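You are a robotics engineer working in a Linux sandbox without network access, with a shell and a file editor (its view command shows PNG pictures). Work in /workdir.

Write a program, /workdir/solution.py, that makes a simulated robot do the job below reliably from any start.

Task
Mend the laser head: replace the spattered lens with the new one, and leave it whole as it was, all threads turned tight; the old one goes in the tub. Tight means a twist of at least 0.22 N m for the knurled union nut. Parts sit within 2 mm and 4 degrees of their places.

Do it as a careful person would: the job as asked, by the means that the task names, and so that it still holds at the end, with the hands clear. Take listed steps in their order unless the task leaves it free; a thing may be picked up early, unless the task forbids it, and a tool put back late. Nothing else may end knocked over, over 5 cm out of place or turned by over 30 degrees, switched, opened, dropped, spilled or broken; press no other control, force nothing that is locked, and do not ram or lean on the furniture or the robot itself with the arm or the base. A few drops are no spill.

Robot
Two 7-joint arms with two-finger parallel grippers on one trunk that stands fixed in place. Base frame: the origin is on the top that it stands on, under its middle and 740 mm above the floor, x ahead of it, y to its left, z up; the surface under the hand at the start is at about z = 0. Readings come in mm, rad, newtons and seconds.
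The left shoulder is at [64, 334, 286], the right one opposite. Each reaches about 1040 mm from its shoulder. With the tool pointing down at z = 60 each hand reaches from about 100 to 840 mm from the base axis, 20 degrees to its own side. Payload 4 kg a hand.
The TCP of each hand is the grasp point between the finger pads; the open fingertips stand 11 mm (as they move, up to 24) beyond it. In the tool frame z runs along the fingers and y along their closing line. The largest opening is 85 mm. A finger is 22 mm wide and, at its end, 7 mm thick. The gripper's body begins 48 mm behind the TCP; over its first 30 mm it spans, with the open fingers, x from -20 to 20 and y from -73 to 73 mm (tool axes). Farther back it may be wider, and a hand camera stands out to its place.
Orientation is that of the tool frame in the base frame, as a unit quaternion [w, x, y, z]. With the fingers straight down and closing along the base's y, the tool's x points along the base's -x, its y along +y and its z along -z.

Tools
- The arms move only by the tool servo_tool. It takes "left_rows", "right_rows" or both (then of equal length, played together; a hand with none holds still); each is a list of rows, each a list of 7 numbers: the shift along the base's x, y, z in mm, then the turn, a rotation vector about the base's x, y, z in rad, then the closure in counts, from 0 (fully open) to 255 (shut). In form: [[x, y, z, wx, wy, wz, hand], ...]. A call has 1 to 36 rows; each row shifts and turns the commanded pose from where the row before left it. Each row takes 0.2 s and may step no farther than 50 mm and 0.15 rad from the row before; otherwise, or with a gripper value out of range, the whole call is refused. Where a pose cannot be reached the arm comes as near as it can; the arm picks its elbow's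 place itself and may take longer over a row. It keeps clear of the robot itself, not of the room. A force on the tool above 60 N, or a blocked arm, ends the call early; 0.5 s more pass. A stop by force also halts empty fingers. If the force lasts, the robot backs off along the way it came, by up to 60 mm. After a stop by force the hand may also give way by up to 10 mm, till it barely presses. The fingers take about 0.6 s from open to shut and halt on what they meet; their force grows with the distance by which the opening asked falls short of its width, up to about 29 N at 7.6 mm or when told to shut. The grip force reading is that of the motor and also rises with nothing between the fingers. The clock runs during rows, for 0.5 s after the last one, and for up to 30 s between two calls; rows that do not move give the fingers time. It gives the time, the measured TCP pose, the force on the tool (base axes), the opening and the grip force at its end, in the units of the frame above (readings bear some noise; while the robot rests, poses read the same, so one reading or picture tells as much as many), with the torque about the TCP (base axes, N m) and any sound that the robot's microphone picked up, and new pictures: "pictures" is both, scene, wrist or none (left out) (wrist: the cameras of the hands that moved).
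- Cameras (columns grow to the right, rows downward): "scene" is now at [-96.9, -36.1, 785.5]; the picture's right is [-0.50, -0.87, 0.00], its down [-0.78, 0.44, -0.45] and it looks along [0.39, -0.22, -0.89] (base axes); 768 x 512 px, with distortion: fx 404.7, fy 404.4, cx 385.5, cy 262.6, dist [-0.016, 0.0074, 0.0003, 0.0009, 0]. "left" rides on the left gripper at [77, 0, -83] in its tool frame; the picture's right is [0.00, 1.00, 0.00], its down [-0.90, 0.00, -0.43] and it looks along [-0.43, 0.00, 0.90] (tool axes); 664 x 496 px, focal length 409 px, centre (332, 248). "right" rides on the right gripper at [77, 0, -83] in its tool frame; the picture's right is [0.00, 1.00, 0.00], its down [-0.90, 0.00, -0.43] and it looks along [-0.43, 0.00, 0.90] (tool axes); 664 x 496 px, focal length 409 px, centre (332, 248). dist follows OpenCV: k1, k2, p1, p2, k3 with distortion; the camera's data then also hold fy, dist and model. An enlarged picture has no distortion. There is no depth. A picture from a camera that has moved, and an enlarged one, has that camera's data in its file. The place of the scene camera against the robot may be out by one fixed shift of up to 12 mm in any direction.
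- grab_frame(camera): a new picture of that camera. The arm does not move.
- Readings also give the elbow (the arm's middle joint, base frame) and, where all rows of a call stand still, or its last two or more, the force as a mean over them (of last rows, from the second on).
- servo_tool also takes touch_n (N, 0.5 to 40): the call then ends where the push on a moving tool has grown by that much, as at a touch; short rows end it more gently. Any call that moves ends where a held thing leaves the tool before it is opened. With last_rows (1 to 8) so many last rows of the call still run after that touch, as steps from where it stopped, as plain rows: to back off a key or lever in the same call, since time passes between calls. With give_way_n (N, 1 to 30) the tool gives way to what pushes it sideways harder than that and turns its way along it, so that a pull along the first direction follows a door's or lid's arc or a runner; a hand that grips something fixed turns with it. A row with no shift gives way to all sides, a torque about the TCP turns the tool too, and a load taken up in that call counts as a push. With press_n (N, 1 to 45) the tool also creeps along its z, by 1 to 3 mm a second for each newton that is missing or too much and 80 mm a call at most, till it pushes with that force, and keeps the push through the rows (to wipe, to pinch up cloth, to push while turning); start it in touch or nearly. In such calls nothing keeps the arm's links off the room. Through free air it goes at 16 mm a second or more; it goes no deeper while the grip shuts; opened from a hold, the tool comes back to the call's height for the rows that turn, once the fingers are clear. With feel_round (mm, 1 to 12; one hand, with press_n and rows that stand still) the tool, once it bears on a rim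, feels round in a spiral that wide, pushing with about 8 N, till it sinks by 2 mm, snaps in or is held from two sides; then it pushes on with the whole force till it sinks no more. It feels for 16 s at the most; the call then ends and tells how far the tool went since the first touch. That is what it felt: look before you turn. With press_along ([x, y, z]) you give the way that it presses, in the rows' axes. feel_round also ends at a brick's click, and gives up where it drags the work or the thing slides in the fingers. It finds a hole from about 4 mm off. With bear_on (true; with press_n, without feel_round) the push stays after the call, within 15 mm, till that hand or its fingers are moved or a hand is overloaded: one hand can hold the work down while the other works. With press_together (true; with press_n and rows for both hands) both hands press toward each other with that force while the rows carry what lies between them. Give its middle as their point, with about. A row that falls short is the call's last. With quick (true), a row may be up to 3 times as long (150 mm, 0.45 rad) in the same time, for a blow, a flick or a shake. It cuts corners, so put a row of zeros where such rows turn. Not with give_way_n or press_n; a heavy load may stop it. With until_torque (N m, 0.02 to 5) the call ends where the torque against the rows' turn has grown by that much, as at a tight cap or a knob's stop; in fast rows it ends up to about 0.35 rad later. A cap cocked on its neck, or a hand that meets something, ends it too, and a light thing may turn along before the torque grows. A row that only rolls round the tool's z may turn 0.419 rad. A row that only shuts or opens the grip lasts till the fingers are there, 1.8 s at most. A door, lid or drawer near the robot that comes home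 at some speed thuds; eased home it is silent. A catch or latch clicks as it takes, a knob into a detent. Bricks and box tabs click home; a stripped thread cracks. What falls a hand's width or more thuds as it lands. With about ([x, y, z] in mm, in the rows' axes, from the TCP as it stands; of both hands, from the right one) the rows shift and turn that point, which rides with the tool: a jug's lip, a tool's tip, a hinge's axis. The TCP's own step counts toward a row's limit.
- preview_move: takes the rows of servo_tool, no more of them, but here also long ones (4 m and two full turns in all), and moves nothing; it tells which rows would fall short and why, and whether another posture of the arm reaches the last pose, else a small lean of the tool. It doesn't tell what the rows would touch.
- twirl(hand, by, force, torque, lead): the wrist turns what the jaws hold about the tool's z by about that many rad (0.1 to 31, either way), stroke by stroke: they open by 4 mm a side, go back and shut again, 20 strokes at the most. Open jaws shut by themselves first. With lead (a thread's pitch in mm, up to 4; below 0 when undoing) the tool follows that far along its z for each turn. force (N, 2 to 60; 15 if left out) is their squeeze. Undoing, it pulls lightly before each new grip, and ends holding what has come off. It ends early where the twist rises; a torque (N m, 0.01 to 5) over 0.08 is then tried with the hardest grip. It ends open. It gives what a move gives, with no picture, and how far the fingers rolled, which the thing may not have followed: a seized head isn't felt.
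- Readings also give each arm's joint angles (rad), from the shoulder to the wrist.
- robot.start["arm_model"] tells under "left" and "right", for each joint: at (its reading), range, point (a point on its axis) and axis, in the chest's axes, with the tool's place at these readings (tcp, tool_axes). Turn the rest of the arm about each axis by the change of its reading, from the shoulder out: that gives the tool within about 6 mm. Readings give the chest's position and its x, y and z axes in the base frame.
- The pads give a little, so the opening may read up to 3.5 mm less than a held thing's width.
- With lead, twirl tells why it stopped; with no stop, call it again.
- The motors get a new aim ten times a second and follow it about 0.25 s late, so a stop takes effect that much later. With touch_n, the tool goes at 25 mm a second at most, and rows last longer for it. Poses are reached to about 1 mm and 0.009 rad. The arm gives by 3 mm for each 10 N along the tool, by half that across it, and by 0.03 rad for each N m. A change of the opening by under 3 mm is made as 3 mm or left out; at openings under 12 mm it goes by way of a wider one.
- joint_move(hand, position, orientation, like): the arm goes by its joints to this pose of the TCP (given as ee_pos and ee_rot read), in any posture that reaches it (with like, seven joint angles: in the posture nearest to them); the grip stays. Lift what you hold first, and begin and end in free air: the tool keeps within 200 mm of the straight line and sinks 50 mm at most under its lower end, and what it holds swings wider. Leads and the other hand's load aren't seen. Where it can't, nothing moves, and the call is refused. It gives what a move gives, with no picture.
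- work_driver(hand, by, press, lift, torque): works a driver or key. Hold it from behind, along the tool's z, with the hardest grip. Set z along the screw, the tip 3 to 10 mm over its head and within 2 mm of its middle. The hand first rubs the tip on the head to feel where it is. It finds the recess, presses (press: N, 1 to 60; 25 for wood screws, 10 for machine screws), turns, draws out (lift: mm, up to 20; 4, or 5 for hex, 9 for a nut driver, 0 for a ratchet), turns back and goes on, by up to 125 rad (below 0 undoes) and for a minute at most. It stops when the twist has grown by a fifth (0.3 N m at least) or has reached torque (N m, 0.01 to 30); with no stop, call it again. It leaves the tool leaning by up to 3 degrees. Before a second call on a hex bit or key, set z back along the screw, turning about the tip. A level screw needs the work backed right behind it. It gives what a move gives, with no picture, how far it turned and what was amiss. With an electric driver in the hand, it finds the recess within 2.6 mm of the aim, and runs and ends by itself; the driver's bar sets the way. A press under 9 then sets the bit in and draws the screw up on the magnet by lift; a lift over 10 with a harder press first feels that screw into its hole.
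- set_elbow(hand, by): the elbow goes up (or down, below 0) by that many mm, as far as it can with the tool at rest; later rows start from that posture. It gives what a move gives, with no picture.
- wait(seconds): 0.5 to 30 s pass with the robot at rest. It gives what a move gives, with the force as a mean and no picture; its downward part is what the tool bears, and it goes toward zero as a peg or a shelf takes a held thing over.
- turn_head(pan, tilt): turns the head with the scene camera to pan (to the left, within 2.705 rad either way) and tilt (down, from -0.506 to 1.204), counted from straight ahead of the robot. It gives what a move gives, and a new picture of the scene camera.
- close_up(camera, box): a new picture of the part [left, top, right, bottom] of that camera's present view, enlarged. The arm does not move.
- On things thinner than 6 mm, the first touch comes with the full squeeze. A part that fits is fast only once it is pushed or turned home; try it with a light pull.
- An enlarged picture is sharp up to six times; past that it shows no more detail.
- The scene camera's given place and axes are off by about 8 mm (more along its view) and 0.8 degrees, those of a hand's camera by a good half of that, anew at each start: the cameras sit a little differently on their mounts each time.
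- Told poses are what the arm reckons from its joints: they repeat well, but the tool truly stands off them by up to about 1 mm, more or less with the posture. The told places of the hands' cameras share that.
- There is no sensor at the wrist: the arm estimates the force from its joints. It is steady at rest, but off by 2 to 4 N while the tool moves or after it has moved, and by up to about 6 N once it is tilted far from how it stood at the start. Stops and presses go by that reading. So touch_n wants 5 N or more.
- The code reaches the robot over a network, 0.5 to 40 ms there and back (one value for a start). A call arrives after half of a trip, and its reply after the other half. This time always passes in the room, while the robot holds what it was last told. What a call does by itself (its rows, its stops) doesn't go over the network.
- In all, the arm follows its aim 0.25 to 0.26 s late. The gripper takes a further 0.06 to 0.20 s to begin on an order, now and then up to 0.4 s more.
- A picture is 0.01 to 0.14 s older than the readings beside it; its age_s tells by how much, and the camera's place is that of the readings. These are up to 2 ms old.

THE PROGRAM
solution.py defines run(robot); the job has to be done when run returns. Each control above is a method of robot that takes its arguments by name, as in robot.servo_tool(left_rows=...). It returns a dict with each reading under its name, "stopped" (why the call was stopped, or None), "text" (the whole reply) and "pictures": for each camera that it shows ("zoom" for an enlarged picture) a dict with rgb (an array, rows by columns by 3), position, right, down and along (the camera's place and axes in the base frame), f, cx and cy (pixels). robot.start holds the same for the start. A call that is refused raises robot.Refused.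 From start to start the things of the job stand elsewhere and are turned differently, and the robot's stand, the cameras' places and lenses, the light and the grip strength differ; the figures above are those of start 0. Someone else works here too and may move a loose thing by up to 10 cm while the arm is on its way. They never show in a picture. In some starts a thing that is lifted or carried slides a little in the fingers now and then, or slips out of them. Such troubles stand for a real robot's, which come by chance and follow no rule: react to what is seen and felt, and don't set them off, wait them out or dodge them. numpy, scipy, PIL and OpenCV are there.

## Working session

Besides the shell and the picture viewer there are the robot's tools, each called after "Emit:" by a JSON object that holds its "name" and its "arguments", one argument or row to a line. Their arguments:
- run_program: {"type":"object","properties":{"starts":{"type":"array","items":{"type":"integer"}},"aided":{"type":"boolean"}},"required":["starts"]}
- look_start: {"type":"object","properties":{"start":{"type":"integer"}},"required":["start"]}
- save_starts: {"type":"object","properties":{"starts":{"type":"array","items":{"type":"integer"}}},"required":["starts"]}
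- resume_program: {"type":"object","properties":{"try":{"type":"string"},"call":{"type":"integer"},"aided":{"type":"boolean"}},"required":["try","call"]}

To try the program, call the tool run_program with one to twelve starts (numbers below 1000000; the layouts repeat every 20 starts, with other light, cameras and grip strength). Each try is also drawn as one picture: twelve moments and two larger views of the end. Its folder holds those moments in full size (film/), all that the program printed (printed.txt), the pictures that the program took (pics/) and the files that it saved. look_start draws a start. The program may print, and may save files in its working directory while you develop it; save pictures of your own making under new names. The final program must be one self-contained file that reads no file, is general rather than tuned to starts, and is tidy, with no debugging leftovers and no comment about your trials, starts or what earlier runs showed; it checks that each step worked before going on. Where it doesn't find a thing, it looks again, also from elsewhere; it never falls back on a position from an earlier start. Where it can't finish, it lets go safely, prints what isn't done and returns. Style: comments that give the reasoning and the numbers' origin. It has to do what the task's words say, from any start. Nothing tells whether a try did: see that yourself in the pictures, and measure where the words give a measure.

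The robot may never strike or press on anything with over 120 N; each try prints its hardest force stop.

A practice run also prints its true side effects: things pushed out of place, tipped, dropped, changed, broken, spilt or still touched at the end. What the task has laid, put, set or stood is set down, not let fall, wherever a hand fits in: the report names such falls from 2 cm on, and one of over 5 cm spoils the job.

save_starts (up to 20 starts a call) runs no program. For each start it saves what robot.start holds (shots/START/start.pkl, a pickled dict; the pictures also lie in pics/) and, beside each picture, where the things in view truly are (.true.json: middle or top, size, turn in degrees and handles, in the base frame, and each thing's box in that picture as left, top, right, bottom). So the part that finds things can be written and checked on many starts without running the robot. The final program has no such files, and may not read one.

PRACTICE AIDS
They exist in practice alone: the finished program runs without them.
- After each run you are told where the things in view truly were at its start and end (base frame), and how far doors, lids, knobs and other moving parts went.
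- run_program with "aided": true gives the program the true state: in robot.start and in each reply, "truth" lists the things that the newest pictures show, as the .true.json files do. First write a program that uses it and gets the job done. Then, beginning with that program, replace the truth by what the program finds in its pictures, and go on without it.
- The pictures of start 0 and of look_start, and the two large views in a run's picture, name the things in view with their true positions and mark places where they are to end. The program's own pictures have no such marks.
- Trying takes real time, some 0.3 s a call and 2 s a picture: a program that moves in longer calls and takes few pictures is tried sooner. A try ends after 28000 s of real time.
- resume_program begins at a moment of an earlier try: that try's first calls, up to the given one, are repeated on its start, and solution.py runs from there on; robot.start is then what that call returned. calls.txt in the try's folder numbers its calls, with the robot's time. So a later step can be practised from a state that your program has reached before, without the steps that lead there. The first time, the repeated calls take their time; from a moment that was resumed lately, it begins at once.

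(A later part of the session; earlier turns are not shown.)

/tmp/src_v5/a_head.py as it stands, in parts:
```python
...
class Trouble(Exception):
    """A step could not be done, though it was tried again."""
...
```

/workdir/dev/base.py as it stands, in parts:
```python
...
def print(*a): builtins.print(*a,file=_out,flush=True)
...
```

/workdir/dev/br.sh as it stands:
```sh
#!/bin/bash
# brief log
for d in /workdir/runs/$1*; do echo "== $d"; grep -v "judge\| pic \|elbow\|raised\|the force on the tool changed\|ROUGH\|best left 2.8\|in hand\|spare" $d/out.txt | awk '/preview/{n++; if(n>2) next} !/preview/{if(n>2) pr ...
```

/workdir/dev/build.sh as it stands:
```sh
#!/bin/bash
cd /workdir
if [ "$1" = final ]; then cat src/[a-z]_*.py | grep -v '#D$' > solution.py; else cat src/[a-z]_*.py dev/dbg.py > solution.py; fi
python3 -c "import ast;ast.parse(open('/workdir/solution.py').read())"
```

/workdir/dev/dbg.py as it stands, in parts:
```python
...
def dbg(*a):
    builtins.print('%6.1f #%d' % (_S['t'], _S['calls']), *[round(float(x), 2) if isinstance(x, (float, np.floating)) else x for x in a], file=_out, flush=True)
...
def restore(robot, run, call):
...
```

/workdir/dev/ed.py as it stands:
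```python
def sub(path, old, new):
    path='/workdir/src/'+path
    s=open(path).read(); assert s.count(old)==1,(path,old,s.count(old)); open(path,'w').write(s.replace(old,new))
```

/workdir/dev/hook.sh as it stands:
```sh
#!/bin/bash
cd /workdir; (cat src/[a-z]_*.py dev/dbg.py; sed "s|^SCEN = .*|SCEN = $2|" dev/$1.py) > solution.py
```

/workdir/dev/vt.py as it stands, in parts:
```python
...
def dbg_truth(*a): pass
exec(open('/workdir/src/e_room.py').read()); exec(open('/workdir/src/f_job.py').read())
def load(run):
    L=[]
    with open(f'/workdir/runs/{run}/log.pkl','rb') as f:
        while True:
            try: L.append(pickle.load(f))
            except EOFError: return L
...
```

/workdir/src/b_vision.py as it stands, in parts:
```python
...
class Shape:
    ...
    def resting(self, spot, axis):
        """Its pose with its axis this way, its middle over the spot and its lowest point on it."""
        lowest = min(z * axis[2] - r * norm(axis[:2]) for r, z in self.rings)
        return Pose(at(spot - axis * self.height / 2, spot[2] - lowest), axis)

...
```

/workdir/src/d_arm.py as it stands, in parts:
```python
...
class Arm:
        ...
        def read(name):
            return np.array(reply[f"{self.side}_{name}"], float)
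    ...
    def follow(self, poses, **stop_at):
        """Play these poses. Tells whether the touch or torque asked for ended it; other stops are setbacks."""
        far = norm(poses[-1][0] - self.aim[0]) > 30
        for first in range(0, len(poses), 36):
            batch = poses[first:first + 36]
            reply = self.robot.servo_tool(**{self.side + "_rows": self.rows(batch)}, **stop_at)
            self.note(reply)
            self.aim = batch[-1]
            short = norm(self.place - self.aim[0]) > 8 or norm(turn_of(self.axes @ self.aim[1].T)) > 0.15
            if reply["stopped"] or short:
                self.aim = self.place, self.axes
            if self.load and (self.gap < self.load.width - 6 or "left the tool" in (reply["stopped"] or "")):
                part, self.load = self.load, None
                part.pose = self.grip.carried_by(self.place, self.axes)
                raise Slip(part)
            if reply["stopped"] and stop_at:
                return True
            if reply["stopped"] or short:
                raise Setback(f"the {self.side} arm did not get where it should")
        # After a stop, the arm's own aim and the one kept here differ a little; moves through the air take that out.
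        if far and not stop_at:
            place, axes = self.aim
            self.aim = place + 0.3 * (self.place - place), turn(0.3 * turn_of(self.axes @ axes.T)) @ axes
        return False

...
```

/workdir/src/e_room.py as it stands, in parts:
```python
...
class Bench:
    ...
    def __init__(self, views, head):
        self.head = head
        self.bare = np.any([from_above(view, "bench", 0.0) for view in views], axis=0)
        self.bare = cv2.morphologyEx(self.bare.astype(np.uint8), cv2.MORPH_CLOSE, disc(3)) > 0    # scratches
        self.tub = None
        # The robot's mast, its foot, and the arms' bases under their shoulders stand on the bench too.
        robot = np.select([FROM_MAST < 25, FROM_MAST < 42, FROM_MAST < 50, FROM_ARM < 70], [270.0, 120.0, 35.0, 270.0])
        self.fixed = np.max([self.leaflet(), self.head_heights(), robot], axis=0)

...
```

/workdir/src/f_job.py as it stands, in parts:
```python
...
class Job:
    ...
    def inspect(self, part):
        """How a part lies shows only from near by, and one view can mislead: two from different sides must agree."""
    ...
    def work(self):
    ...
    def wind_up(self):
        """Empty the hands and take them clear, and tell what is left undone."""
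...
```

```bash
cd /workdir; grep -n "close_up" runs/062_start1069/calls.txt | awk '{printf "%s:%s ", $1, $2}' | sed 's/[0-9]*:\([0-9]*:\)/\1/g' | cut -c1-900; echo; grep STEP runs/063_start1069/out.txt | cut -c1-110; cat dev/x12.py | head -30
```

```text
21:36.0 24:39.7 27:43.4 30:47.0 50:82.0 53:85.9 56:89.6 59:93.3 146:265.0 148:267.7 163:285.8 167:290.7 172:301.9 177:314.8 194:348.6 198:354.2 203:362.1 208:369.7 214:377.3 219:383.3 223:387.7 231:396.0 237:401.8 242:407.2 248:412.7 253:418.0 257:421.7 259:423.2 264:428.2 265:428.4 271:433.5 276:440.4 280:444.9 282:446.1 287:451.6 288:451.8 318:478.6 322:485.1 344:521.1 348:527.5 352:535.2 375:577.8 379:582.6 383:589.8 407:636.1 411:642.7 415:648.9 435:686.0 439:692.2 443:702.0 462:741.0 466:747.1 470:756.6 489:793.1 493:799.4 505:822.4 509:828.9 513:838.2 529:864.1 534:871.3 583:913.4 587:919.5 591:928.8 611:967.2 615:972.3 619:981.6 640:1023.1 644:1028.5 651:1039.5 656:1045.9 657:1046.2 663:1057.1 668:1062.7 674:1071.2 679:1077.5 680:1077.8 690:1093.0 695:1098.5 702:1108.0 707:1114.5 711:1119.5 713:1122.0 719:1133.9 784:1263.9 801:1285.8 806:1290.4 

  93.4 #59 STEP load None ['spattered lens', 'nozzle', 'union nut'] [] right [ 1.5  0.4  0.7  1.7 -0.3  1.1 -2
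 269.7 #147 STEP load union nut ['spattered lens', 'nozzle'] [] left [ 0.2  0.3 -0.9  1.8  0.2  1.1  2.2]
 285.4 #159 STEP load None ['spattered lens', 'nozzle'] [] left [-0.1  0.4 -0.3  2.3  0.2  0.5 -0.3]
 296.8 #167 STEP load nozzle ['spattered lens'] [] left [ 0.4  0.4 -0.7  2.   0.3  0.9 -0.2]
 309.0 #179 STEP load None ['spattered lens'] [] left [ 0.1  0.4 -0.6  2.2  0.4  0.7  0.1]
 318.7 #187 STEP load spattered lens [] [] left [ 0.4  0.4 -0.6  2.   0.3  0.8 -0.2]
 332.4 #202 STEP load None [] [] left [ 0.9  0.8 -0.4  1.6  0.4  0.8 -0.9]
 344.2 #212 STEP load new lens [] [] left [ 0.6  0.8 -0.7  1.9  0.6  0.8  0. ]
 356.4 #226 STEP load None ['new lens'] [] left [ 0.7  0.3 -0.2  2.   0.1  0.8 -0. ]
 369.6 #236 STEP load nozzle ['new lens'] [] left [ 0.4  0.5 -0.1  2.2  0.1  0.5  0.3]
 380.3 #249 STEP load None ['new lens', 'nozzle'] [] left [ 0.7  0.2 -0.3  1.9  0.1  1.  -0.1]
 392.1 #259 STEP load union nut ['new lens', 'nozzle'] [] left [ 0.1  0.4  0.1  2.4 -0.1  0.4 -0. ]
 411.6 #272 STEP load None ['new lens', 'nozzle', 'union nut'] [] left [ 0.9  0.2 -0.   2.   0.1  1.  -2. ]
 567.1 #362 STEP load None ['new lens', 'nozzle', 'union nut'] [] left [ 1.   0.8 -0.   1.4  0.1  1.6  0.2]
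SCEN = None
def _run(robot):
    job = restore(robot, *SCEN)
    for a in job.arms:
        a.rested = np.array([0.9, 0.3, 0, 1.3, 0, 1.5, 0]) * [a.sign, 1, a.sign, 1, a.sign, 1, a.sign]
    try:
        job.work()
    except Exception as why:
        dbg("TROUBLE", why, traceback.format_exc())
    job.wind_up()
```

```bash
cd /workdir; cat > dev/x15.py <<'EOF'
SCEN = None
def _run(robot):
    job = restore(robot, *SCEN[:2])
    for a in job.arms:
        a.rested = np.array([0.9, 0.3, 0, 1.3, 0, 1.5, 0]) * [a.sign, 1, a.sign, 1, a.sign, 1, a.sign]
        a.aim = a.place, a.axes
    job.nut.pose = job.nut.shape.resting(np.array(SCEN[2], float), np.array([1.0, 0, 0])); job.doubted = [job.nut]
    step = job.step
    def stop():
        if job.nut in job.stack: raise Trouble('nut is on')
        return step()
    job.step = stop
    try:
        job.work()
    except Exception as why:
        dbg("TROUBLE", why, traceback.format_exc())
    job.wind_up()
EOF
dev/hook.sh x15 "('063_start1069', 249, (70, 420, 0))"
```

```text
(no output)
```

Emit:
{"name": "resume_program", "arguments": {
  "try": "062_start1069",
  "call": 288,
  "aided": true
}}

```text
start 1069: the program ran to its end; ended at 1698 s after 860 calls; force stops 0; side effects: none; picture: runs/064_start1069/film.png
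truly, at the start (base frame, mm): new lens middle [285.0, -34.0, 8.0], turned 55.0 degrees; welding nozzle middle [275.0, 50.0, 150.0], turned -90.0 degrees; knurled union nut middle [275.0, 50.0, 114.0], turned -90.0 degrees; used tub top [275.0, -135.0, 4.0], turned -90.0 degrees; laser head leaflet middle [478.0, 21.0, 133.0], turned -92.0 degrees; tub middle [275.0, -135.0, 16.0], turned -90.0 degrees; optics pad middle [270.0, 220.0, 3.0], turned -90.0 degrees
truly, at the end (base frame, mm): welding nozzle middle [276.0, 50.0, 150.0], turned -83.0 degrees; knurled union nut middle [275.0, 50.0, 120.0], turned -14.0 degrees; spattered lens middle [276.0, -136.0, 12.0], turned -60.0 degrees; used tub top [275.0, -135.0, 4.0], turned -90.0 degrees
Once more, as no grip had room at the union nut.
Once more, as no grip had room at the union nut.
Once more, as no grip had room at the union nut.
Once more, as no grip had room at the union nut.
Once more, as the left arm did not get where it should.
Once more, as the spattered lens seemed to have been moved.
Once more, as no grip had room at the union nut.
Once more, as no grip had room at the union nut.
Once more, as no grip had room at the union nut.
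Not done: the union nut is not tight.
```

```bash
cd /workdir; dev/br.sh 064 170 | grep -v "STEP\|preview" | head -90
```

```text
== /workdir/runs/064_start1069
   0.0 #2 leaflet 173 108 -2.0
   0.0 #2    ends [-248.66  201.62]
 462.5 #15 best left 3.66 [ 70. 420. 300.] -0.8 [ 0.  0. -1.] 1
 471.1 #29 best left 4.3 [137.64 487.64 300.  ] -2.3 [-0.23 -0.23 -0.94] 8
 478.4 #36 best left 4.3 [-25.65 420.   300.  ] 2.3 [ 0.33  0.   -0.94] 8
 491.3 #47 best right 2.8 [275.12  50.82 300.  ] 0.8 [ 0.  0. -1.] 1
 504.4 #53 best left 20.8 [259.07  84.31 191.17] 0.8 [ 0.  0. -1.] 1
 511.5 #57 best left 3.66 [259.07  84.31 191.17] -0.8 [ 0.  0. -1.] 1
 519.1 #61 best left 22.3 [259.07  84.31 191.17] -2.3 [ 0.  0. -1.] 1
 522.3 #63 INSPECT union nut c [270.63  86.37  41.12] tilt 82.98 sure 0.17 ERR [ 218.6 -323.6   14.1] true tilt 90
 538.8 #73 best left 3.66 [379.17 163.27 130.  ] -0.8 [ 0.33  0.   -0.94] 3
 543.7 #77 best left 12.3 [410.96 163.27 130.  ] -2.3 [ 0.  0. -1.] 1
 558.4 #84 best right 6.3 [410.96 163.27 130.  ] 2.3 [ 0.  0. -1.] 1
 565.7 #86 INSPECT union nut c [408.83 153.27  36.2 ] tilt 80.47 sure 0.39 ERR [ 356.8 -256.7    9.2] true tilt 90
 576.1 #90 best left 4.3 [275.12  50.82 300.  ] -2.3 [ 0.  0. -1.] 1
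 598.5 #100 best right 3.66 [235.02  59.64 193.49] -0.8 [ 0.  0. -1.] 1
 610.9 #106 best left 4.3 [235.02  59.64 193.49] -2.3 [ 0.  0. -1.] 1
 618.2 #108 INSPECT union nut c [276.43  58.4  125.34] tilt 76.08 sure 0.17 ERR [ 224.4 -351.6   98.3] true tilt 90
 622.6 #110 best left 4.3 [275.12  50.82 300.  ] 2.3 [ 0.  0. -1.] 1
 658.1 #128 best right 7.47 [274.85  92.41 130.  ] 0.8 [ 0.  0. -1.] 1
 672.0 #135 best left 7.47 [274.85  92.41 130.  ] -0.8 [ 0.  0. -1.] 1
 689.3 #143 best right 12.3 [274.85  92.41 130.  ] -2.3 [ 0.  0. -1.] 1
 695.6 #145 INSPECT union nut c [251.2   85.2   24.38] tilt 85.91 sure 0.2 ERR [ 199.2 -324.8   -2.6] true tilt 90
 726.1 #163 best left 8.97 [408.27 167.42 130.  ] -2.3 [ 0.  0. -1.] 1
 743.1 #171 best right 6.3 [408.27 167.42 130.  ] 2.3 [ 0.  0. -1.] 1
 750.5 #173 INSPECT union nut c [407.57 152.39  29.34] tilt 84.58 sure 0.41 ERR [ 355.6 -257.6    2.3] true tilt 90
 760.6 #177 best left 4.3 [420.22 151.58 300.  ] -2.3 [ 0.  0. -1.] 1
 770.3 #182 best left 4.3 [420.22 151.58 300.  ] 2.3 [ 0.  0. -1.] 1
 797.7 #198 best left 3.66 [ 20.   444.06 130.  ] -0.8 [ 0.23 -0.23 -0.94] 2
 808.9 #203 best left 6.3 [ 48.03 455.67 130.  ] -2.3 [-0.   -0.33 -0.94] 1
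 820.2 #207 best left 8.97 [ 48.03 455.67 130.  ] 2.3 [-0.   -0.33 -0.94] 2
 831.4 #210 INSPECT union nut c [ 51.7  409.11  26.87] tilt 90.6 sure 0.76 ERR [-0.3 -0.9 -0.1] true tilt 90
 838.9 #212 best left 51.24 [ 42.45 430.8   71.06] 0.01 [ 0.18 -0.68 -0.71] 7
 849.1 #216 drag union nut False [-14.24  53.13   0.  ] [ 41.5 434.   74.9] [ 1.4 -0.6 -2. ] True
 852.4 #217 MOVED knurled union nut [ 52. 410.  27.] [ 62. 418.  27.] 90 hand [ 41.5 434.   74.9]
 852.4 #217 dragged [ 27.  487.2  49.2] [ 0.6 -2.8 -2.7] 13.9
 854.0 #219 SETBACK no grip had room at the union nut
 868.2 #230 best left 4.8 [ 89.09 443.35 130.  ] 0.8 [-0.23 -0.23 -0.94] 2
 876.1 #234 best left 4.8 [ 36.81 443.35 130.  ] -0.8 [ 0.23 -0.23 -0.94] 2
 883.5 #238 best left 8.97 [ 62.95 454.18 130.  ] -2.3 [-0.   -0.33 -0.94] 1
 889.1 #240 INSPECT union nut c [ 61.38 417.39  27.77] tilt 90.29 sure 0.8 ERR [-0.6 -0.6  0.8] true tilt 90
 894.8 #242 best left 28.85 [ 50.14 437.33  72.93] 0.51 [ 0.28 -0.6  -0.75] 82
 906.3 #246 drag union nut False [ 0. 55.  0.] [ 48.5 440.1  77.1] [ 2.1 -1.2 -2.6] True
 909.6 #247 dragged [ 49.1 495.3  42.9] [ 1.2 -2.2 -3.4] 13.7
 911.2 #249 SETBACK no grip had room at the union nut
 917.4 #254 best left 3.66 [ 61.38 417.39 300.  ] 0.8 [ 0.  0. -1.] 1
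 929.5 #263 best right 3.66 [ 17.95  81.57 130.  ] 0.8 [-0.41 -0.41 -0.82] 1
 946.3 #271 best left 7.47 [-85.53  81.57 130.  ] -0.8 [ 0.41 -0.41 -0.82] 1
 961.2 #277 best left 4.3 [-85.53  81.57 130.  ] -2.3 [ 0.41 -0.41 -0.82] 1
 964.7 #279 INSPECT union nut none
 972.8 #288 best left 4.8 [ 93.55 441.12 130.  ] 0.8 [-0.23 -0.23 -0.94] 2
 978.7 #295 best left 7.47 [ 65.74 452.64 130.  ] -0.8 [-0.   -0.33 -0.94] 2
 986.6 #299 best left 12.3 [ 65.74 452.64 130.  ] -2.3 [-0.   -0.33 -0.94] 1
 991.2 #301 INSPECT union nut c [ 60.37 415.87  27.06] tilt 90.5 sure 0.77 ERR [-0.6 -1.1  0.1] true tilt 90
 996.6 #303 best left 44.95 [ 58.38 432.81  71.33] -0.12 [ 0.08 -0.69 -0.72] 64
1009.1 #307 drag union nut False [-14.24  53.13   0.  ] [ 57.7 436.7  76.3] [ 0.8 -1.6 -2.8] True
1012.4 #308 dragged [ 43.1 490.1  42.2] [ 1.7 -2.3 -3.9] 13.7
1014.1 #310 SETBACK no grip had room at the union nut
1031.4 #322 best left 4.8 [ 96.96 442.41 130.  ] 0.8 [-0.23 -0.23 -0.94] 2
1039.6 #329 best left 7.47 [ 68.03 454.4  130.  ] -0.8 [-0.   -0.33 -0.94] 2
1046.0 #333 best left 8.97 [ 68.03 454.4  130.  ] -2.3 [-0.   -0.33 -0.94] 1
1055.3 #337 best left 8.97 [ 68.03 454.4  130.  ] 2.3 [-0.   -0.33 -0.94] 1
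1064.7 #340 INSPECT union nut c [ 66.15 406.7   34.66] tilt 49.96 sure 0.33 ERR [ 3.1 -6.3  7.7] true tilt 90
1081.4 #350 best left 7.47 [ 93.49 438.15 130.  ] 0.8 [-0.23 -0.23 -0.94] 2
1087.8 #357 best left 10.8 [ 65.9  449.57 130.  ] -0.8 [-0.   -0.33 -0.94] 2
1095.4 #361 best left 22.3 [ 65.9  449.57 130.  ] -2.3 [-0.   -0.33 -0.94] 1
1099.9 #363 INSPECT union nut c [ 62.35 411.8   25.65] tilt 90.32 sure 0.78 ERR [-0.6 -1.2 -1.3] true tilt 90
1105.0 #365 best left 63.87 [ 45.07 432.95  65.98] 0.91 [ 0.52 -0.65 -0.55] 20
1119.6 #370 drag union nut False [-14.24  53.13   0.  ] [ 41.7 437.4  69.3] [ 0.8 -1.9 -2.6] True
1123.0 #371 dragged [ 27.4 490.7  36.4] [ 2.8 -2.9 -2.7] 13.9
1124.6 #373 SETBACK no grip had room at the union nut
1138.5 #385 best left 4.8 [ 97.44 440.91 130.  ] 0.8 [-0.23 -0.23 -0.94] 2
1146.3 #392 best left 7.47 [ 68.62 452.85 130.  ] -0.8 [-0.   -0.33 -0.94] 2
1152.7 #396 best left 12.3 [ 68.62 452.85 130.  ] -2.3 [-0.   -0.33 -0.94] 1
1160.9 #400 best left 12.3 [ 68.62 452.85 130.  ] 2.3 [-0.   -0.33 -0.94] 1
1170.3 #403 INSPECT union nut c [ 63.62 407.02  21.15] tilt 97.81 sure 0.33 ERR [-0.4 -5.  -5.8] true tilt 90
1185.9 #413 best left 7.47 [ 98.12 436.69 130.  ] 0.8 [-0.23 -0.23 -0.94] 2
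1191.8 #417 best left 20.8 [ 69.4  448.59 130.  ] -0.8 [-0.   -0.33 -0.94] 1
1197.7 #421 best left 4.3 [126.85 465.42 130.  ] -2.3 [-0.41 -0.41 -0.82] 4
1207.3 #425 best left 22.3 [ 69.4  448.59 130.  ] 2.3 [-0.   -0.33 -0.94] 1
1218.3 #428 INSPECT union nut c [ 63.22 407.28  21.31] tilt 97.93 sure 0.32 ERR [-0.8 -4.7 -5.7] true tilt 90
1222.9 #433 best left 4.3 [-33.67 411.8  300.  ] -2.3 [ 0.33  0.   -0.94] 8
1230.1 #434    q left [ 2.43  0.75 -2.27  2.12  0.28  1.6   0.23] [-144.   131.1  596.1] [-11.9, 419.9, 300.1] 33 ["left hand out of reach, approached as far as the arm c
1230.1 #434 SETBACK the left arm did not get where it should
1254.2 #454 best left 7.47 [ 98.41 437.9  130.  ] 0.8 [-0.23 -0.23 -0.94] 2
1259.6 #458 best left 10.8 [ 69.57 449.85 130.  ] -0.8 [-0.   -0.33 -0.94] 1
1265.8 #462 best left 22.3 [ 69.57 449.85 130.  ] -2.3 [-0.   -0.33 -0.94] 1
1270.3 #464 INSPECT union nut c [ 63.76 410.19  26.97] tilt 90.45 sure 0.74 ERR [-0.2 -1.8 -0. ] true tilt 90
1275.3 #466 best left 60.28 [ 51.25 434.31  67.29] -2.29 [ 0.34 -0.76 -0.55] 10
```

```bash
cd /workdir; python3 - <<'EOF'
exec(open('/workdir/dev/ed.py').read())
sub('e_room.py', 'FROM_ARM < 70]', 'FROM_ARM < 52]')
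s=open('/workdir/dev/x15.py').read()
s=s.replace("job.doubted = [job.nut]","job.doubted = []; job.nut.pose = job.inspect(job.nut).pose; n = [0]")
s=s.replace("if job.nut in job.stack: raise","n[0] += 1\n        if job.arm.load or n[0] > 7: raise")
s=s.replace("    job.wind_up()\n","")
open('/workdir/dev/x15.py','w').write(s)
EOF
cat dev/x15.py; dev/hook.sh x15 "('063_start1069', 249, (52, 410, 0))"; uptime
```

```text
SCEN = None
def _run(robot):
    job = restore(robot, *SCEN[:2])
    for a in job.arms:
        a.rested = np.array([0.9, 0.3, 0, 1.3, 0, 1.5, 0]) * [a.sign, 1, a.sign, 1, a.sign, 1, a.sign]
        a.aim = a.place, a.axes
    job.nut.pose = job.nut.shape.resting(np.array(SCEN[2], float), np.array([1.0, 0, 0])); job.doubted = []; job.nut.pose = job.inspect(job.nut).pose; n = [0]
    step = job.step
    def stop():
        n[0] += 1
        if job.arm.load or n[0] > 7: raise Trouble('nut is on')
        return step()
    job.step = stop
    try:
        job.work()
    except Exception as why:
        dbg("TROUBLE", why, traceback.format_exc())
 11:56:26 up 20:01,  0 users,  load average: 0.04, 0.08, 0.09
```

Emit:
{"name": "resume_program", "arguments": {
  "try": "062_start1069",
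  "call": 288,
  "aided": true
}}

```text
start 1069: the program ran to its end; ended at 589 s after 83 calls; force stops 0; side effects: union nut is still touched; picture: runs/065_start1069/film.png
truly, at the start (base frame, mm): new lens middle [285.0, -34.0, 8.0], turned 55.0 degrees; welding nozzle middle [275.0, 50.0, 150.0], turned -90.0 degrees; knurled union nut middle [275.0, 50.0, 114.0], turned -90.0 degrees; used tub top [275.0, -135.0, 4.0], turned -90.0 degrees; laser head leaflet middle [478.0, 21.0, 133.0], turned -92.0 degrees; tub middle [275.0, -135.0, 16.0], turned -90.0 degrees; optics pad middle [270.0, 220.0, 3.0], turned -90.0 degrees
truly, at the end (base frame, mm): new lens middle [275.0, 50.0, 107.0], turned 89.0 degrees; welding nozzle middle [276.0, 50.0, 150.0], turned -83.0 degrees; knurled union nut middle [101.0, 448.0, 47.0], turned -143.0 degrees; spattered lens middle [276.0, -136.0, 12.0], turned -60.0 degrees; used tub top [275.0, -135.0, 4.0], turned -90.0 degrees; optics pad middle [270.0, 220.0, 3.0], turned -90.0 degrees
Once more, as no grip had room at the union nut.
Once more, as no grip had room at the union nut.
```

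```bash
cd /workdir; dev/br.sh 065 150 | grep -v "STEP\|preview\|130\. " | head -40
```

```text
== /workdir/runs/065_start1069
   0.0 #2 leaflet 173 108 -2.0
   0.0 #2    ends [-248.66  201.62]
 478.9 #19 INSPECT union nut c [ 51.65 409.66  27.18] tilt 90.45 sure 0.74 ERR [-0.4 -0.3  0.2] true tilt 90
 486.1 #21 best left 20.36 [ 38.11 428.97  71.81] 0.37 [ 0.36 -0.58 -0.73] 174
 497.0 #25 drag union nut False [-14.24  53.13   0.  ] [ 36.7 432.2  75.2] [ 2.1 -1.8 -1.9] True
 500.3 #26 dragged [ 22.6 485.4  41.8] [ 2.5 -2.9 -2.6] 13.9
 502.0 #28 SETBACK no grip had room at the union nut
 527.3 #46 INSPECT union nut c [ 52.03 408.67  26.92] tilt 90.39 sure 0.76 ERR [-1.  -0.3 -0.1] true tilt 90
 532.4 #48 best left 32.56 [ 42.91 430.48  71.08] 0.01 [ 0.18 -0.68 -0.71] 168
 540.2 #52 drag union nut False [-14.24  53.13   0.  ] [ 41.9 434.2  75. ] [ 1.3 -2.5 -2.3] True
 543.5 #53 MOVED knurled union nut [ 53. 409.  27.] [101. 448.  27.] 90 hand [ 41.9 434.2  75. ]
 543.5 #53 dragged [ 27.6 487.5  50.2] [ 1.9 -2.2 -2.9] 13.7
 545.2 #55 SETBACK no grip had room at the union nut
 572.4 #73 INSPECT union nut c [100.   448.12  27.18] tilt 90.07 sure 0.95 ERR [-1.   0.1  0.2] true tilt 90
 576.5 #75 best left 8.78 [100.36 454.03  41.41] 0.86 [-0.02 -0.38 -0.92] 11
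 582.5 #79 SEE union nut c [100.35 447.45  27.71] tilt 91.45 sure 0.7 ERR [-0.6 -0.5  0.7] true tilt 90
 589.0 #83 TROUBLE nut is on Traceback (most recent call last):
  File "solution.py", line 1925, in _run
    job.work()
    ~~~~~~~~^^
  File "solution.py", line 1775, in work
    if self.step():
       ~~~~~~~~~^^
  File "solution.py", line 1921, in stop
    if job.arm.load or n[0] > 7: raise Trouble('nut is on')
                                 ^^^^^^^^^^^^^^^^^^^^^^^^^^
<run_path>.Trouble: nut is on
```

```bash
cd /workdir; dev/build.sh final; cp solution.py /tmp/final_v11.py; rm -rf /tmp/bak_v11; cp -r src /tmp/bak_v11; diff /tmp/final_v10.py solution.py; awk 'length>120' solution.py; grep -c "dbg" solution.py
```

```text
849c849
<         robot = np.select([FROM_MAST < 25, FROM_MAST < 42, FROM_MAST < 50, FROM_ARM < 70], [270.0, 120.0, 35.0, 270.0])
---
>         robot = np.select([FROM_MAST < 25, FROM_MAST < 42, FROM_MAST < 50, FROM_ARM < 52], [270.0, 120.0, 35.0, 270.0])
0
```

Emit:
{"name": "run_program", "arguments": {
  "starts": [1073,1074,1075,1076,1077,1078,1079,1080,1081,1082],
  "aided": false
}}

```text
start 1073: the program ran to its end; ended at 608 s after 382 calls; force stops 0; side effects: none; picture: runs/066_start1073/film.png
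truly, at the start (base frame, mm): new lens middle [268.0, -9.0, 8.0], turned 81.0 degrees; welding nozzle middle [175.0, 0.0, 150.0], turned -90.0 degrees; knurled union nut middle [175.0, 0.0, 114.0], turned -90.0 degrees; used tub top [175.0, -185.0, 4.0], turned -90.0 degrees; laser head leaflet middle [461.0, 53.0, 133.0], turned -105.0 degrees; optics pad middle [170.0, 170.0, 3.0], turned -90.0 degrees
truly, at the end (base frame, mm): welding nozzle middle [176.0, 0.0, 150.0], turned -103.0 degrees; knurled union nut middle [175.0, 0.0, 114.0], turned 66.0 degrees; spattered lens middle [175.0, -186.0, 12.0], turned -45.0 degrees; used tub top [175.0, -185.0, 4.0], turned -90.0 degrees
Once more, as no grip had room at the new lens.
The laser head is mended.

start 1074: the program ran to its end; ended at 647 s after 418 calls; force stops 0; side effects: none; picture: runs/066_start1074/film.png
truly, at the start (base frame, mm): new lens middle [68.0, 97.0, 8.0], turned 42.0 degrees; welding nozzle middle [225.0, 100.0, 150.0], turned -90.0 degrees; knurled union nut middle [225.0, 100.0, 114.0], turned -90.0 degrees; used tub top [225.0, -85.0, 4.0], turned -90.0 degrees; laser head leaflet middle [502.0, 85.0, 133.0], turned -98.0 degrees
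truly, at the end (base frame, mm): welding nozzle middle [225.0, 100.0, 150.0], turned -136.0 degrees; knurled union nut middle [225.0, 100.0, 114.0], turned 61.0 degrees; spattered lens middle [227.0, -85.0, 12.0], turned -60.0 degrees; used tub top [225.0, -85.0, 4.0], turned -90.0 degrees
Once more, as the nozzle met something on its way down.
Once more, as the nozzle met something on its way down.
Once more, as the nozzle met something on its way down.
Once more, as the nozzle met something on its way down.
Once more, as the nozzle met something on its way down.
Once more, as the nozzle met something on its way down.
Looking for it, as the union nut slipped out of the fingers.
The laser head is mended.

start 1075: the program ran to its end; ended at 594 s after 376 calls; force stops 0; side effects: none; picture: runs/066_start1075/film.png
truly, at the start (base frame, mm): new lens middle [164.0, 67.0, 8.0], turned -172.0 degrees; welding nozzle middle [275.0, -50.0, 150.0], turned -90.0 degrees; knurled union nut middle [275.0, -50.0, 114.0], turned -90.0 degrees; used tub top [275.0, -235.0, 4.0], turned -90.0 degrees; laser head leaflet middle [636.0, -75.0, 133.0], turned -87.0 degrees; tub middle [275.0, -235.0, 16.0], turned -90.0 degrees; optics pad middle [270.0, 120.0, 3.0], turned -90.0 degrees
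truly, at the end (base frame, mm): welding nozzle middle [275.0, -50.0, 150.0], turned -111.0 degrees; knurled union nut middle [275.0, -50.0, 114.0], turned 68.0 degrees; spattered lens middle [277.0, -236.0, 12.0], turned -60.0 degrees; used tub top [275.0, -235.0, 4.0], turned -90.0 degrees
The laser head is mended.

start 1076: the program ran to its end; ended at 593 s after 366 calls; force stops 0; side effects: none; picture: runs/066_start1076/film.png
truly, at the start (base frame, mm): new lens middle [256.0, 160.0, 13.0], turned -133.0 degrees; welding nozzle middle [275.0, -50.0, 150.0], turned -90.0 degrees; knurled union nut middle [275.0, -50.0, 114.0], turned -90.0 degrees; used tub top [275.0, -235.0, 4.0], turned -90.0 degrees; optics pad middle [281.0, 112.0, 3.0], turned -116.0 degrees; tub middle [275.0, -235.0, 16.0], turned -90.0 degrees; laser head leaflet middle [636.0, -69.0, 133.0], turned -83.0 degrees
truly, at the end (base frame, mm): welding nozzle middle [275.0, -51.0, 150.0], turned -99.0 degrees; knurled union nut middle [275.0, -50.0, 114.0], turned 58.0 degrees; spattered lens middle [276.0, -235.0, 12.0], turned -56.0 degrees; used tub top [275.0, -235.0, 4.0], turned -90.0 degrees
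The laser head is mended.

start 1077: the program ran to its end; ended at 564 s after 357 calls; force stops 0; side effects: none; picture: runs/066_start1077/film.png
truly, at the start (base frame, mm): new lens middle [325.0, 207.0, 14.0], turned -29.0 degrees; welding nozzle middle [225.0, 50.0, 150.0], turned -90.0 degrees; knurled union nut middle [225.0, 50.0, 114.0], turned -90.0 degrees; used tub top [225.0, -135.0, 4.0], turned -90.0 degrees; laser head leaflet middle [573.0, -83.0, 133.0], turned -100.0 degrees; tub middle [225.0, -135.0, 16.0], turned -90.0 degrees; optics pad middle [297.0, 182.0, 3.0], turned -55.0 degrees
truly, at the end (base frame, mm): welding nozzle middle [225.0, 49.0, 150.0], turned -90.0 degrees; knurled union nut middle [225.0, 50.0, 114.0], turned 79.0 degrees; spattered lens middle [225.0, -135.0, 12.0], turned -60.0 degrees; used tub top [225.0, -135.0, 4.0], turned -90.0 degrees
The laser head is mended.

start 1078: the program ran to its end; ended at 592 s after 376 calls; force stops 0; side effects: none; picture: runs/066_start1078/film.png
truly, at the start (base frame, mm): new lens middle [113.0, 3.0, 8.0], turned -157.0 degrees; welding nozzle middle [275.0, 50.0, 150.0], turned -90.0 degrees; knurled union nut middle [275.0, 50.0, 114.0], turned -90.0 degrees; used tub top [275.0, -135.0, 4.0], turned -90.0 degrees; laser head leaflet middle [491.0, 15.0, 133.0], turned -100.0 degrees; optics pad middle [270.0, 220.0, 3.0], turned -90.0 degrees; tub middle [275.0, -135.0, 16.0], turned -90.0 degrees
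truly, at the end (base frame, mm): welding nozzle middle [275.0, 49.0, 150.0], turned -114.0 degrees; knurled union nut middle [275.0, 50.0, 114.0], turned 74.0 degrees; spattered lens middle [276.0, -135.0, 12.0], turned -55.0 degrees; used tub top [275.0, -135.0, 4.0], turned -90.0 degrees
Once more, as the new lens is not where it should be.
The laser head is mended.

start 1079: the program ran to its end; ended at 603 s after 376 calls; force stops 0; side effects: none; picture: runs/066_start1079/film.png
truly, at the start (base frame, mm): new lens middle [395.0, 160.0, 8.0], turned -74.0 degrees; welding nozzle middle [275.0, -50.0, 150.0], turned -90.0 degrees; knurled union nut middle [275.0, -50.0, 114.0], turned -90.0 degrees; used tub top [275.0, -235.0, 4.0], turned -90.0 degrees; laser head leaflet middle [514.0, -101.0, 133.0], turned -97.0 degrees; optics pad middle [270.0, 120.0, 3.0], turned -90.0 degrees; tub middle [275.0, -235.0, 16.0], turned -90.0 degrees
truly, at the end (base frame, mm): welding nozzle middle [275.0, -50.0, 150.0], turned -91.0 degrees; knurled union nut middle [275.0, -50.0, 114.0], turned 66.0 degrees; spattered lens middle [277.0, -235.0, 12.0], turned -60.0 degrees; used tub top [275.0, -235.0, 4.0], turned -90.0 degrees
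The laser head is mended.

start 1080: the program ran to its end; ended at 667 s after 451 calls; force stops 0; side effects: none; picture: runs/066_start1080/film.png
truly, at the start (base frame, mm): new lens middle [458.0, -84.0, 8.0], turned 133.0 degrees; welding nozzle middle [275.0, -100.0, 150.0], turned -90.0 degrees; knurled union nut middle [275.0, -100.0, 114.0], turned -90.0 degrees; used tub top [275.0, -285.0, 4.0], turned -90.0 degrees; laser head leaflet middle [618.0, -176.0, 133.0], turned -92.0 degrees; tub middle [275.0, -285.0, 16.0], turned -90.0 degrees
truly, at the end (base frame, mm): welding nozzle middle [275.0, -101.0, 150.0], turned -103.0 degrees; knurled union nut middle [275.0, -100.0, 114.0], turned -159.0 degrees; spattered lens middle [276.0, -285.0, 12.0], turned -60.0 degrees; used tub top [275.0, -285.0, 4.0], turned -90.0 degrees
Once more, as the left arm finds no way there.
Once more, as the new lens is not where it should be.
Looking for it, as the nozzle slipped out of the fingers.
The laser head is mended.

start 1081: the program ran to its end; ended at 563 s after 357 calls; force stops 0; side effects: none; picture: runs/066_start1081/film.png
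truly, at the start (base frame, mm): new lens middle [216.0, 90.0, 13.0], turned -174.0 degrees; welding nozzle middle [275.0, 50.0, 150.0], turned -90.0 degrees; knurled union nut middle [275.0, 50.0, 114.0], turned -90.0 degrees; used tub top [275.0, -135.0, 4.0], turned -90.0 degrees; laser head leaflet middle [574.0, 91.0, 133.0], turned -76.0 degrees; optics pad middle [270.0, 220.0, 3.0], turned -90.0 degrees; tub middle [275.0, -135.0, 16.0], turned -90.0 degrees
truly, at the end (base frame, mm): welding nozzle middle [276.0, 50.0, 150.0], turned -75.0 degrees; knurled union nut middle [275.0, 50.0, 114.0], turned 56.0 degrees; spattered lens middle [277.0, -135.0, 12.0], turned -61.0 degrees; used tub top [275.0, -135.0, 4.0], turned -90.0 degrees
The laser head is mended.

start 1082: the program ran to its end; ended at 564 s after 367 calls; force stops 0; side effects: none; picture: runs/066_start1082/film.png
truly, at the start (base frame, mm): new lens middle [196.0, 91.0, 8.0], turned 169.0 degrees; welding nozzle middle [275.0, 50.0, 150.0], turned -90.0 degrees; knurled union nut middle [275.0, 50.0, 114.0], turned -90.0 degrees; used tub top [275.0, -135.0, 4.0], turned -90.0 degrees; tub middle [275.0, -135.0, 16.0], turned -90.0 degrees; laser head leaflet middle [608.0, 76.0, 133.0], turned -109.0 degrees; optics pad middle [270.0, 220.0, 3.0], turned -90.0 degrees
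truly, at the end (base frame, mm): welding nozzle middle [275.0, 50.0, 150.0], turned -73.0 degrees; knurled union nut middle [275.0, 50.0, 114.0], turned 53.0 degrees; spattered lens middle [277.0, -136.0, 12.0], turned -60.0 degrees; used tub top [275.0, -135.0, 4.0], turned -90.0 degrees
The laser head is mended.
```

```bash
cd /workdir; ls runs/066_start1074/pics/*.png | sed 's|.*/||; s|.png||' | sed -n '22,70p' | while read n; do python3 -c "
import json;j=json.load(open('runs/066_start1074/pics/$n.json'));print('$n',[round(x) for x in j['position']],end='; ')"; done; echo; echo; ls runs/066_start1080/pics/*.png | sed 's|.*/||; s|.png||' | sed -n '22,90p' | while read n; do python3 -c "
import json;j=json.load(open('runs/066_start1080/pics/$n.json'));print('$n',[round(x) for x in j['position']],end='; ')"; done
```

```text
174_zoom [152, 118, 252]; 176_zoom [152, 118, 337]; 180_left [394, 198, 346]; 183_zoom [396, 198, 138]; 188_zoom [393, 200, 176]; 192_zoom [264, 33, 311]; 198_zoom [264, 35, 259]; 201_left [384, 68, 276]; 205_zoom [384, 67, 188]; 210_zoom [346, 56, 188]; 216_zoom [413, 96, 188]; 223_zoom [324, 724, 513]; 227_left [306, 67, 226]; 231_zoom [307, 68, 188]; 240_left [421, 149, 383]; 244_zoom [416, 147, 213]; 248_zoom [352, 57, 213]; 252_zoom [266, 34, 247]; 260_left [297, -110, 253]; 261_zoom [297, -110, 253]; 264_left [295, -120, 214]; 267_zoom [294, -121, 134]; 272_zoom [296, -122, 158]; 277_left [125, 43, 250]; 279_zoom [125, 41, 147]; 284_zoom [126, 44, 147]; 288_zoom [270, 37, 236]; 290_zoom [270, 37, 222]; 295_zoom [271, 36, 247]; 296_zoom [271, 36, 247]; 301_left [369, 206, 224]; 303_zoom [368, 208, 202]; 308_zoom [369, 206, 151]; 312_zoom [271, 38, 263]; 314_zoom [269, 40, 251]; 320_zoom [268, 41, 312]; 321_zoom [268, 41, 312]; 325_left [402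, 208, 321]; 327_zoom [402, 210, 176]; 332_zoom [401, 209, 147]; 338_left [378, 225, 383]; 343_zoom [388, 243, 212]; 347_zoom [342, 143, 213]; 351_left [386, 185, 195]; 353_zoom [386, 185, 176]; 358_zoom [386, 186, 147]; 363_zoom [266, 165, 331]; 365_zoom [265, 165, 303]; 371_zoom [264, 165, 280]; 

205_zoom [201, -72, 252]; 207_zoom [201, -72, 337]; 211_left [442, -3, 346]; 215_zoom [442, -3, 138]; 220_zoom [443, -1, 175]; 224_zoom [311, -168, 311]; 230_zoom [311, -166, 260]; 233_left [418, 112, 276]; 236_zoom [419, 112, 144]; 241_zoom [419, 112, 202]; 246_zoom [311, -167, 247]; 253_left [340, -312, 253]; 254_zoom [340, -312, 253]; 257_left [340, -323, 208]; 260_zoom [340, -322, 129]; 266_zoom [340, -323, 153]; 270_left [496, -153, 199]; 272_zoom [497, -153, 144]; 278_left [535, -87, 382]; 282_zoom [558, -17, 212]; 287_zoom [486, -101, 213]; 291_left [406, -40, 200]; 293_zoom [406, -40, 147]; 298_zoom [407, -40, 131]; 303_zoom [307, -170, 236]; 305_zoom [307, -170, 220]; 310_zoom [307, -170, 247]; 311_zoom [307, -170, 247]; 315_left [413, 105, 226]; 317_zoom [412, 104, 201]; 322_zoom [413, 104, 151]; 331_left [424, 150, 383]; 335_zoom [426, 165, 212]; 339_zoom [366, 72, 213]; 343_left [414, 105, 226]; 345_zoom [414, 105, 202]; 351_zoom [414, 104, 152]; 355_zoom [308, -168, 264]; 357_zoom [307, -168, 249]; 362_zoom [308, -168, 309]; 363_zoom [308, -168, 309]; 367_left [436, -17, 319]; 369_zoom [436, -18, 174]; 375_zoom [436, -17, 146]; 379_zoom [322, -41, 330]; 381_zoom [322, -38, 302]; 387_zoom [322, -38, 279]; 461_zoom [335, -55, 303]; 491_zoom [351, -224, 192]; 495_left [344, -318, 253]; 496_zoom [344, -318, 253]; 
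```

```bash
cd /workdir; python3 -c "
import cv2, numpy as np, json
d='runs/066_start1074/pics/'
N='198_zoom 201_left 205_zoom 210_zoom 216_zoom 223_zoom 227_left 231_zoom 240_left 244_zoom 248_zoom 303_zoom'.split()
ims=[]
for n in N:
    i=cv2.resize(cv2.imread(d+n+'.png'),(415,310)); j=json.load(open(d+n+'.json'))
    cv2.putText(i,n+' '+str(np.round(j['position']).astype(int)),(4,18),0,0.55,(0,255,255),2); ims.append(i)
cv2.imwrite('/tmp/m.png',np.vstack([np.hstack(ims[k:k+4]) for k in range(0,12,4)]))
"; sed -n '160,215p' runs/066_start1074/calls.txt | tr '\n' ';' | sed 's/servo_tool/s/g'
```

```text
160 281.4 s preview_move;161 283.8 s s;162 283.8 s close_up;163 284.8 s s;164 288.4 s s;165 289.5 s s;166 290.9 s s;167 291.1 s close_up;168 291.6 s preview_move;169 293.5 s s;170 293.5 s grab_frame;171 294.9 s s;172 296.0 s s;173 297.3 s s;174 297.6 s close_up;175 298.7 s preview_move;176 300.4 s s;177 301.4 s s;178 302.8 s s;179 303.0 s close_up;180 304.0 s preview_move;181 306.6 s s;182 307.6 s s;183 308.9 s s;184 309.1 s close_up;185 310.3 s preview_move;186 312.8 s s;187 313.8 s s;188 315.2 s s;189 315.3 s preview_move;190 319.0 s s;191 319.2 s close_up;192 320.2 s preview_move;193 325.7 s s;194 325.7 s grab_frame;195 327.9 s s;196 329.0 s s;197 330.3 s s;198 330.5 s close_up;199 331.6 s preview_move;200 335.7 s s;201 336.7 s s;202 338.1 s s;203 339.5 s s;204 339.6 s preview_move;205 341.3 s s;206 341.3 s grab_frame;207 343.0 s s;208 343.1 s preview_move;209 344.8 s s;210 344.8 s close_up;211 346.1 s s;212 346.2 s preview_move;213 349.6 s s;214 349.6 s close_up;215 352.3 s s;
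```

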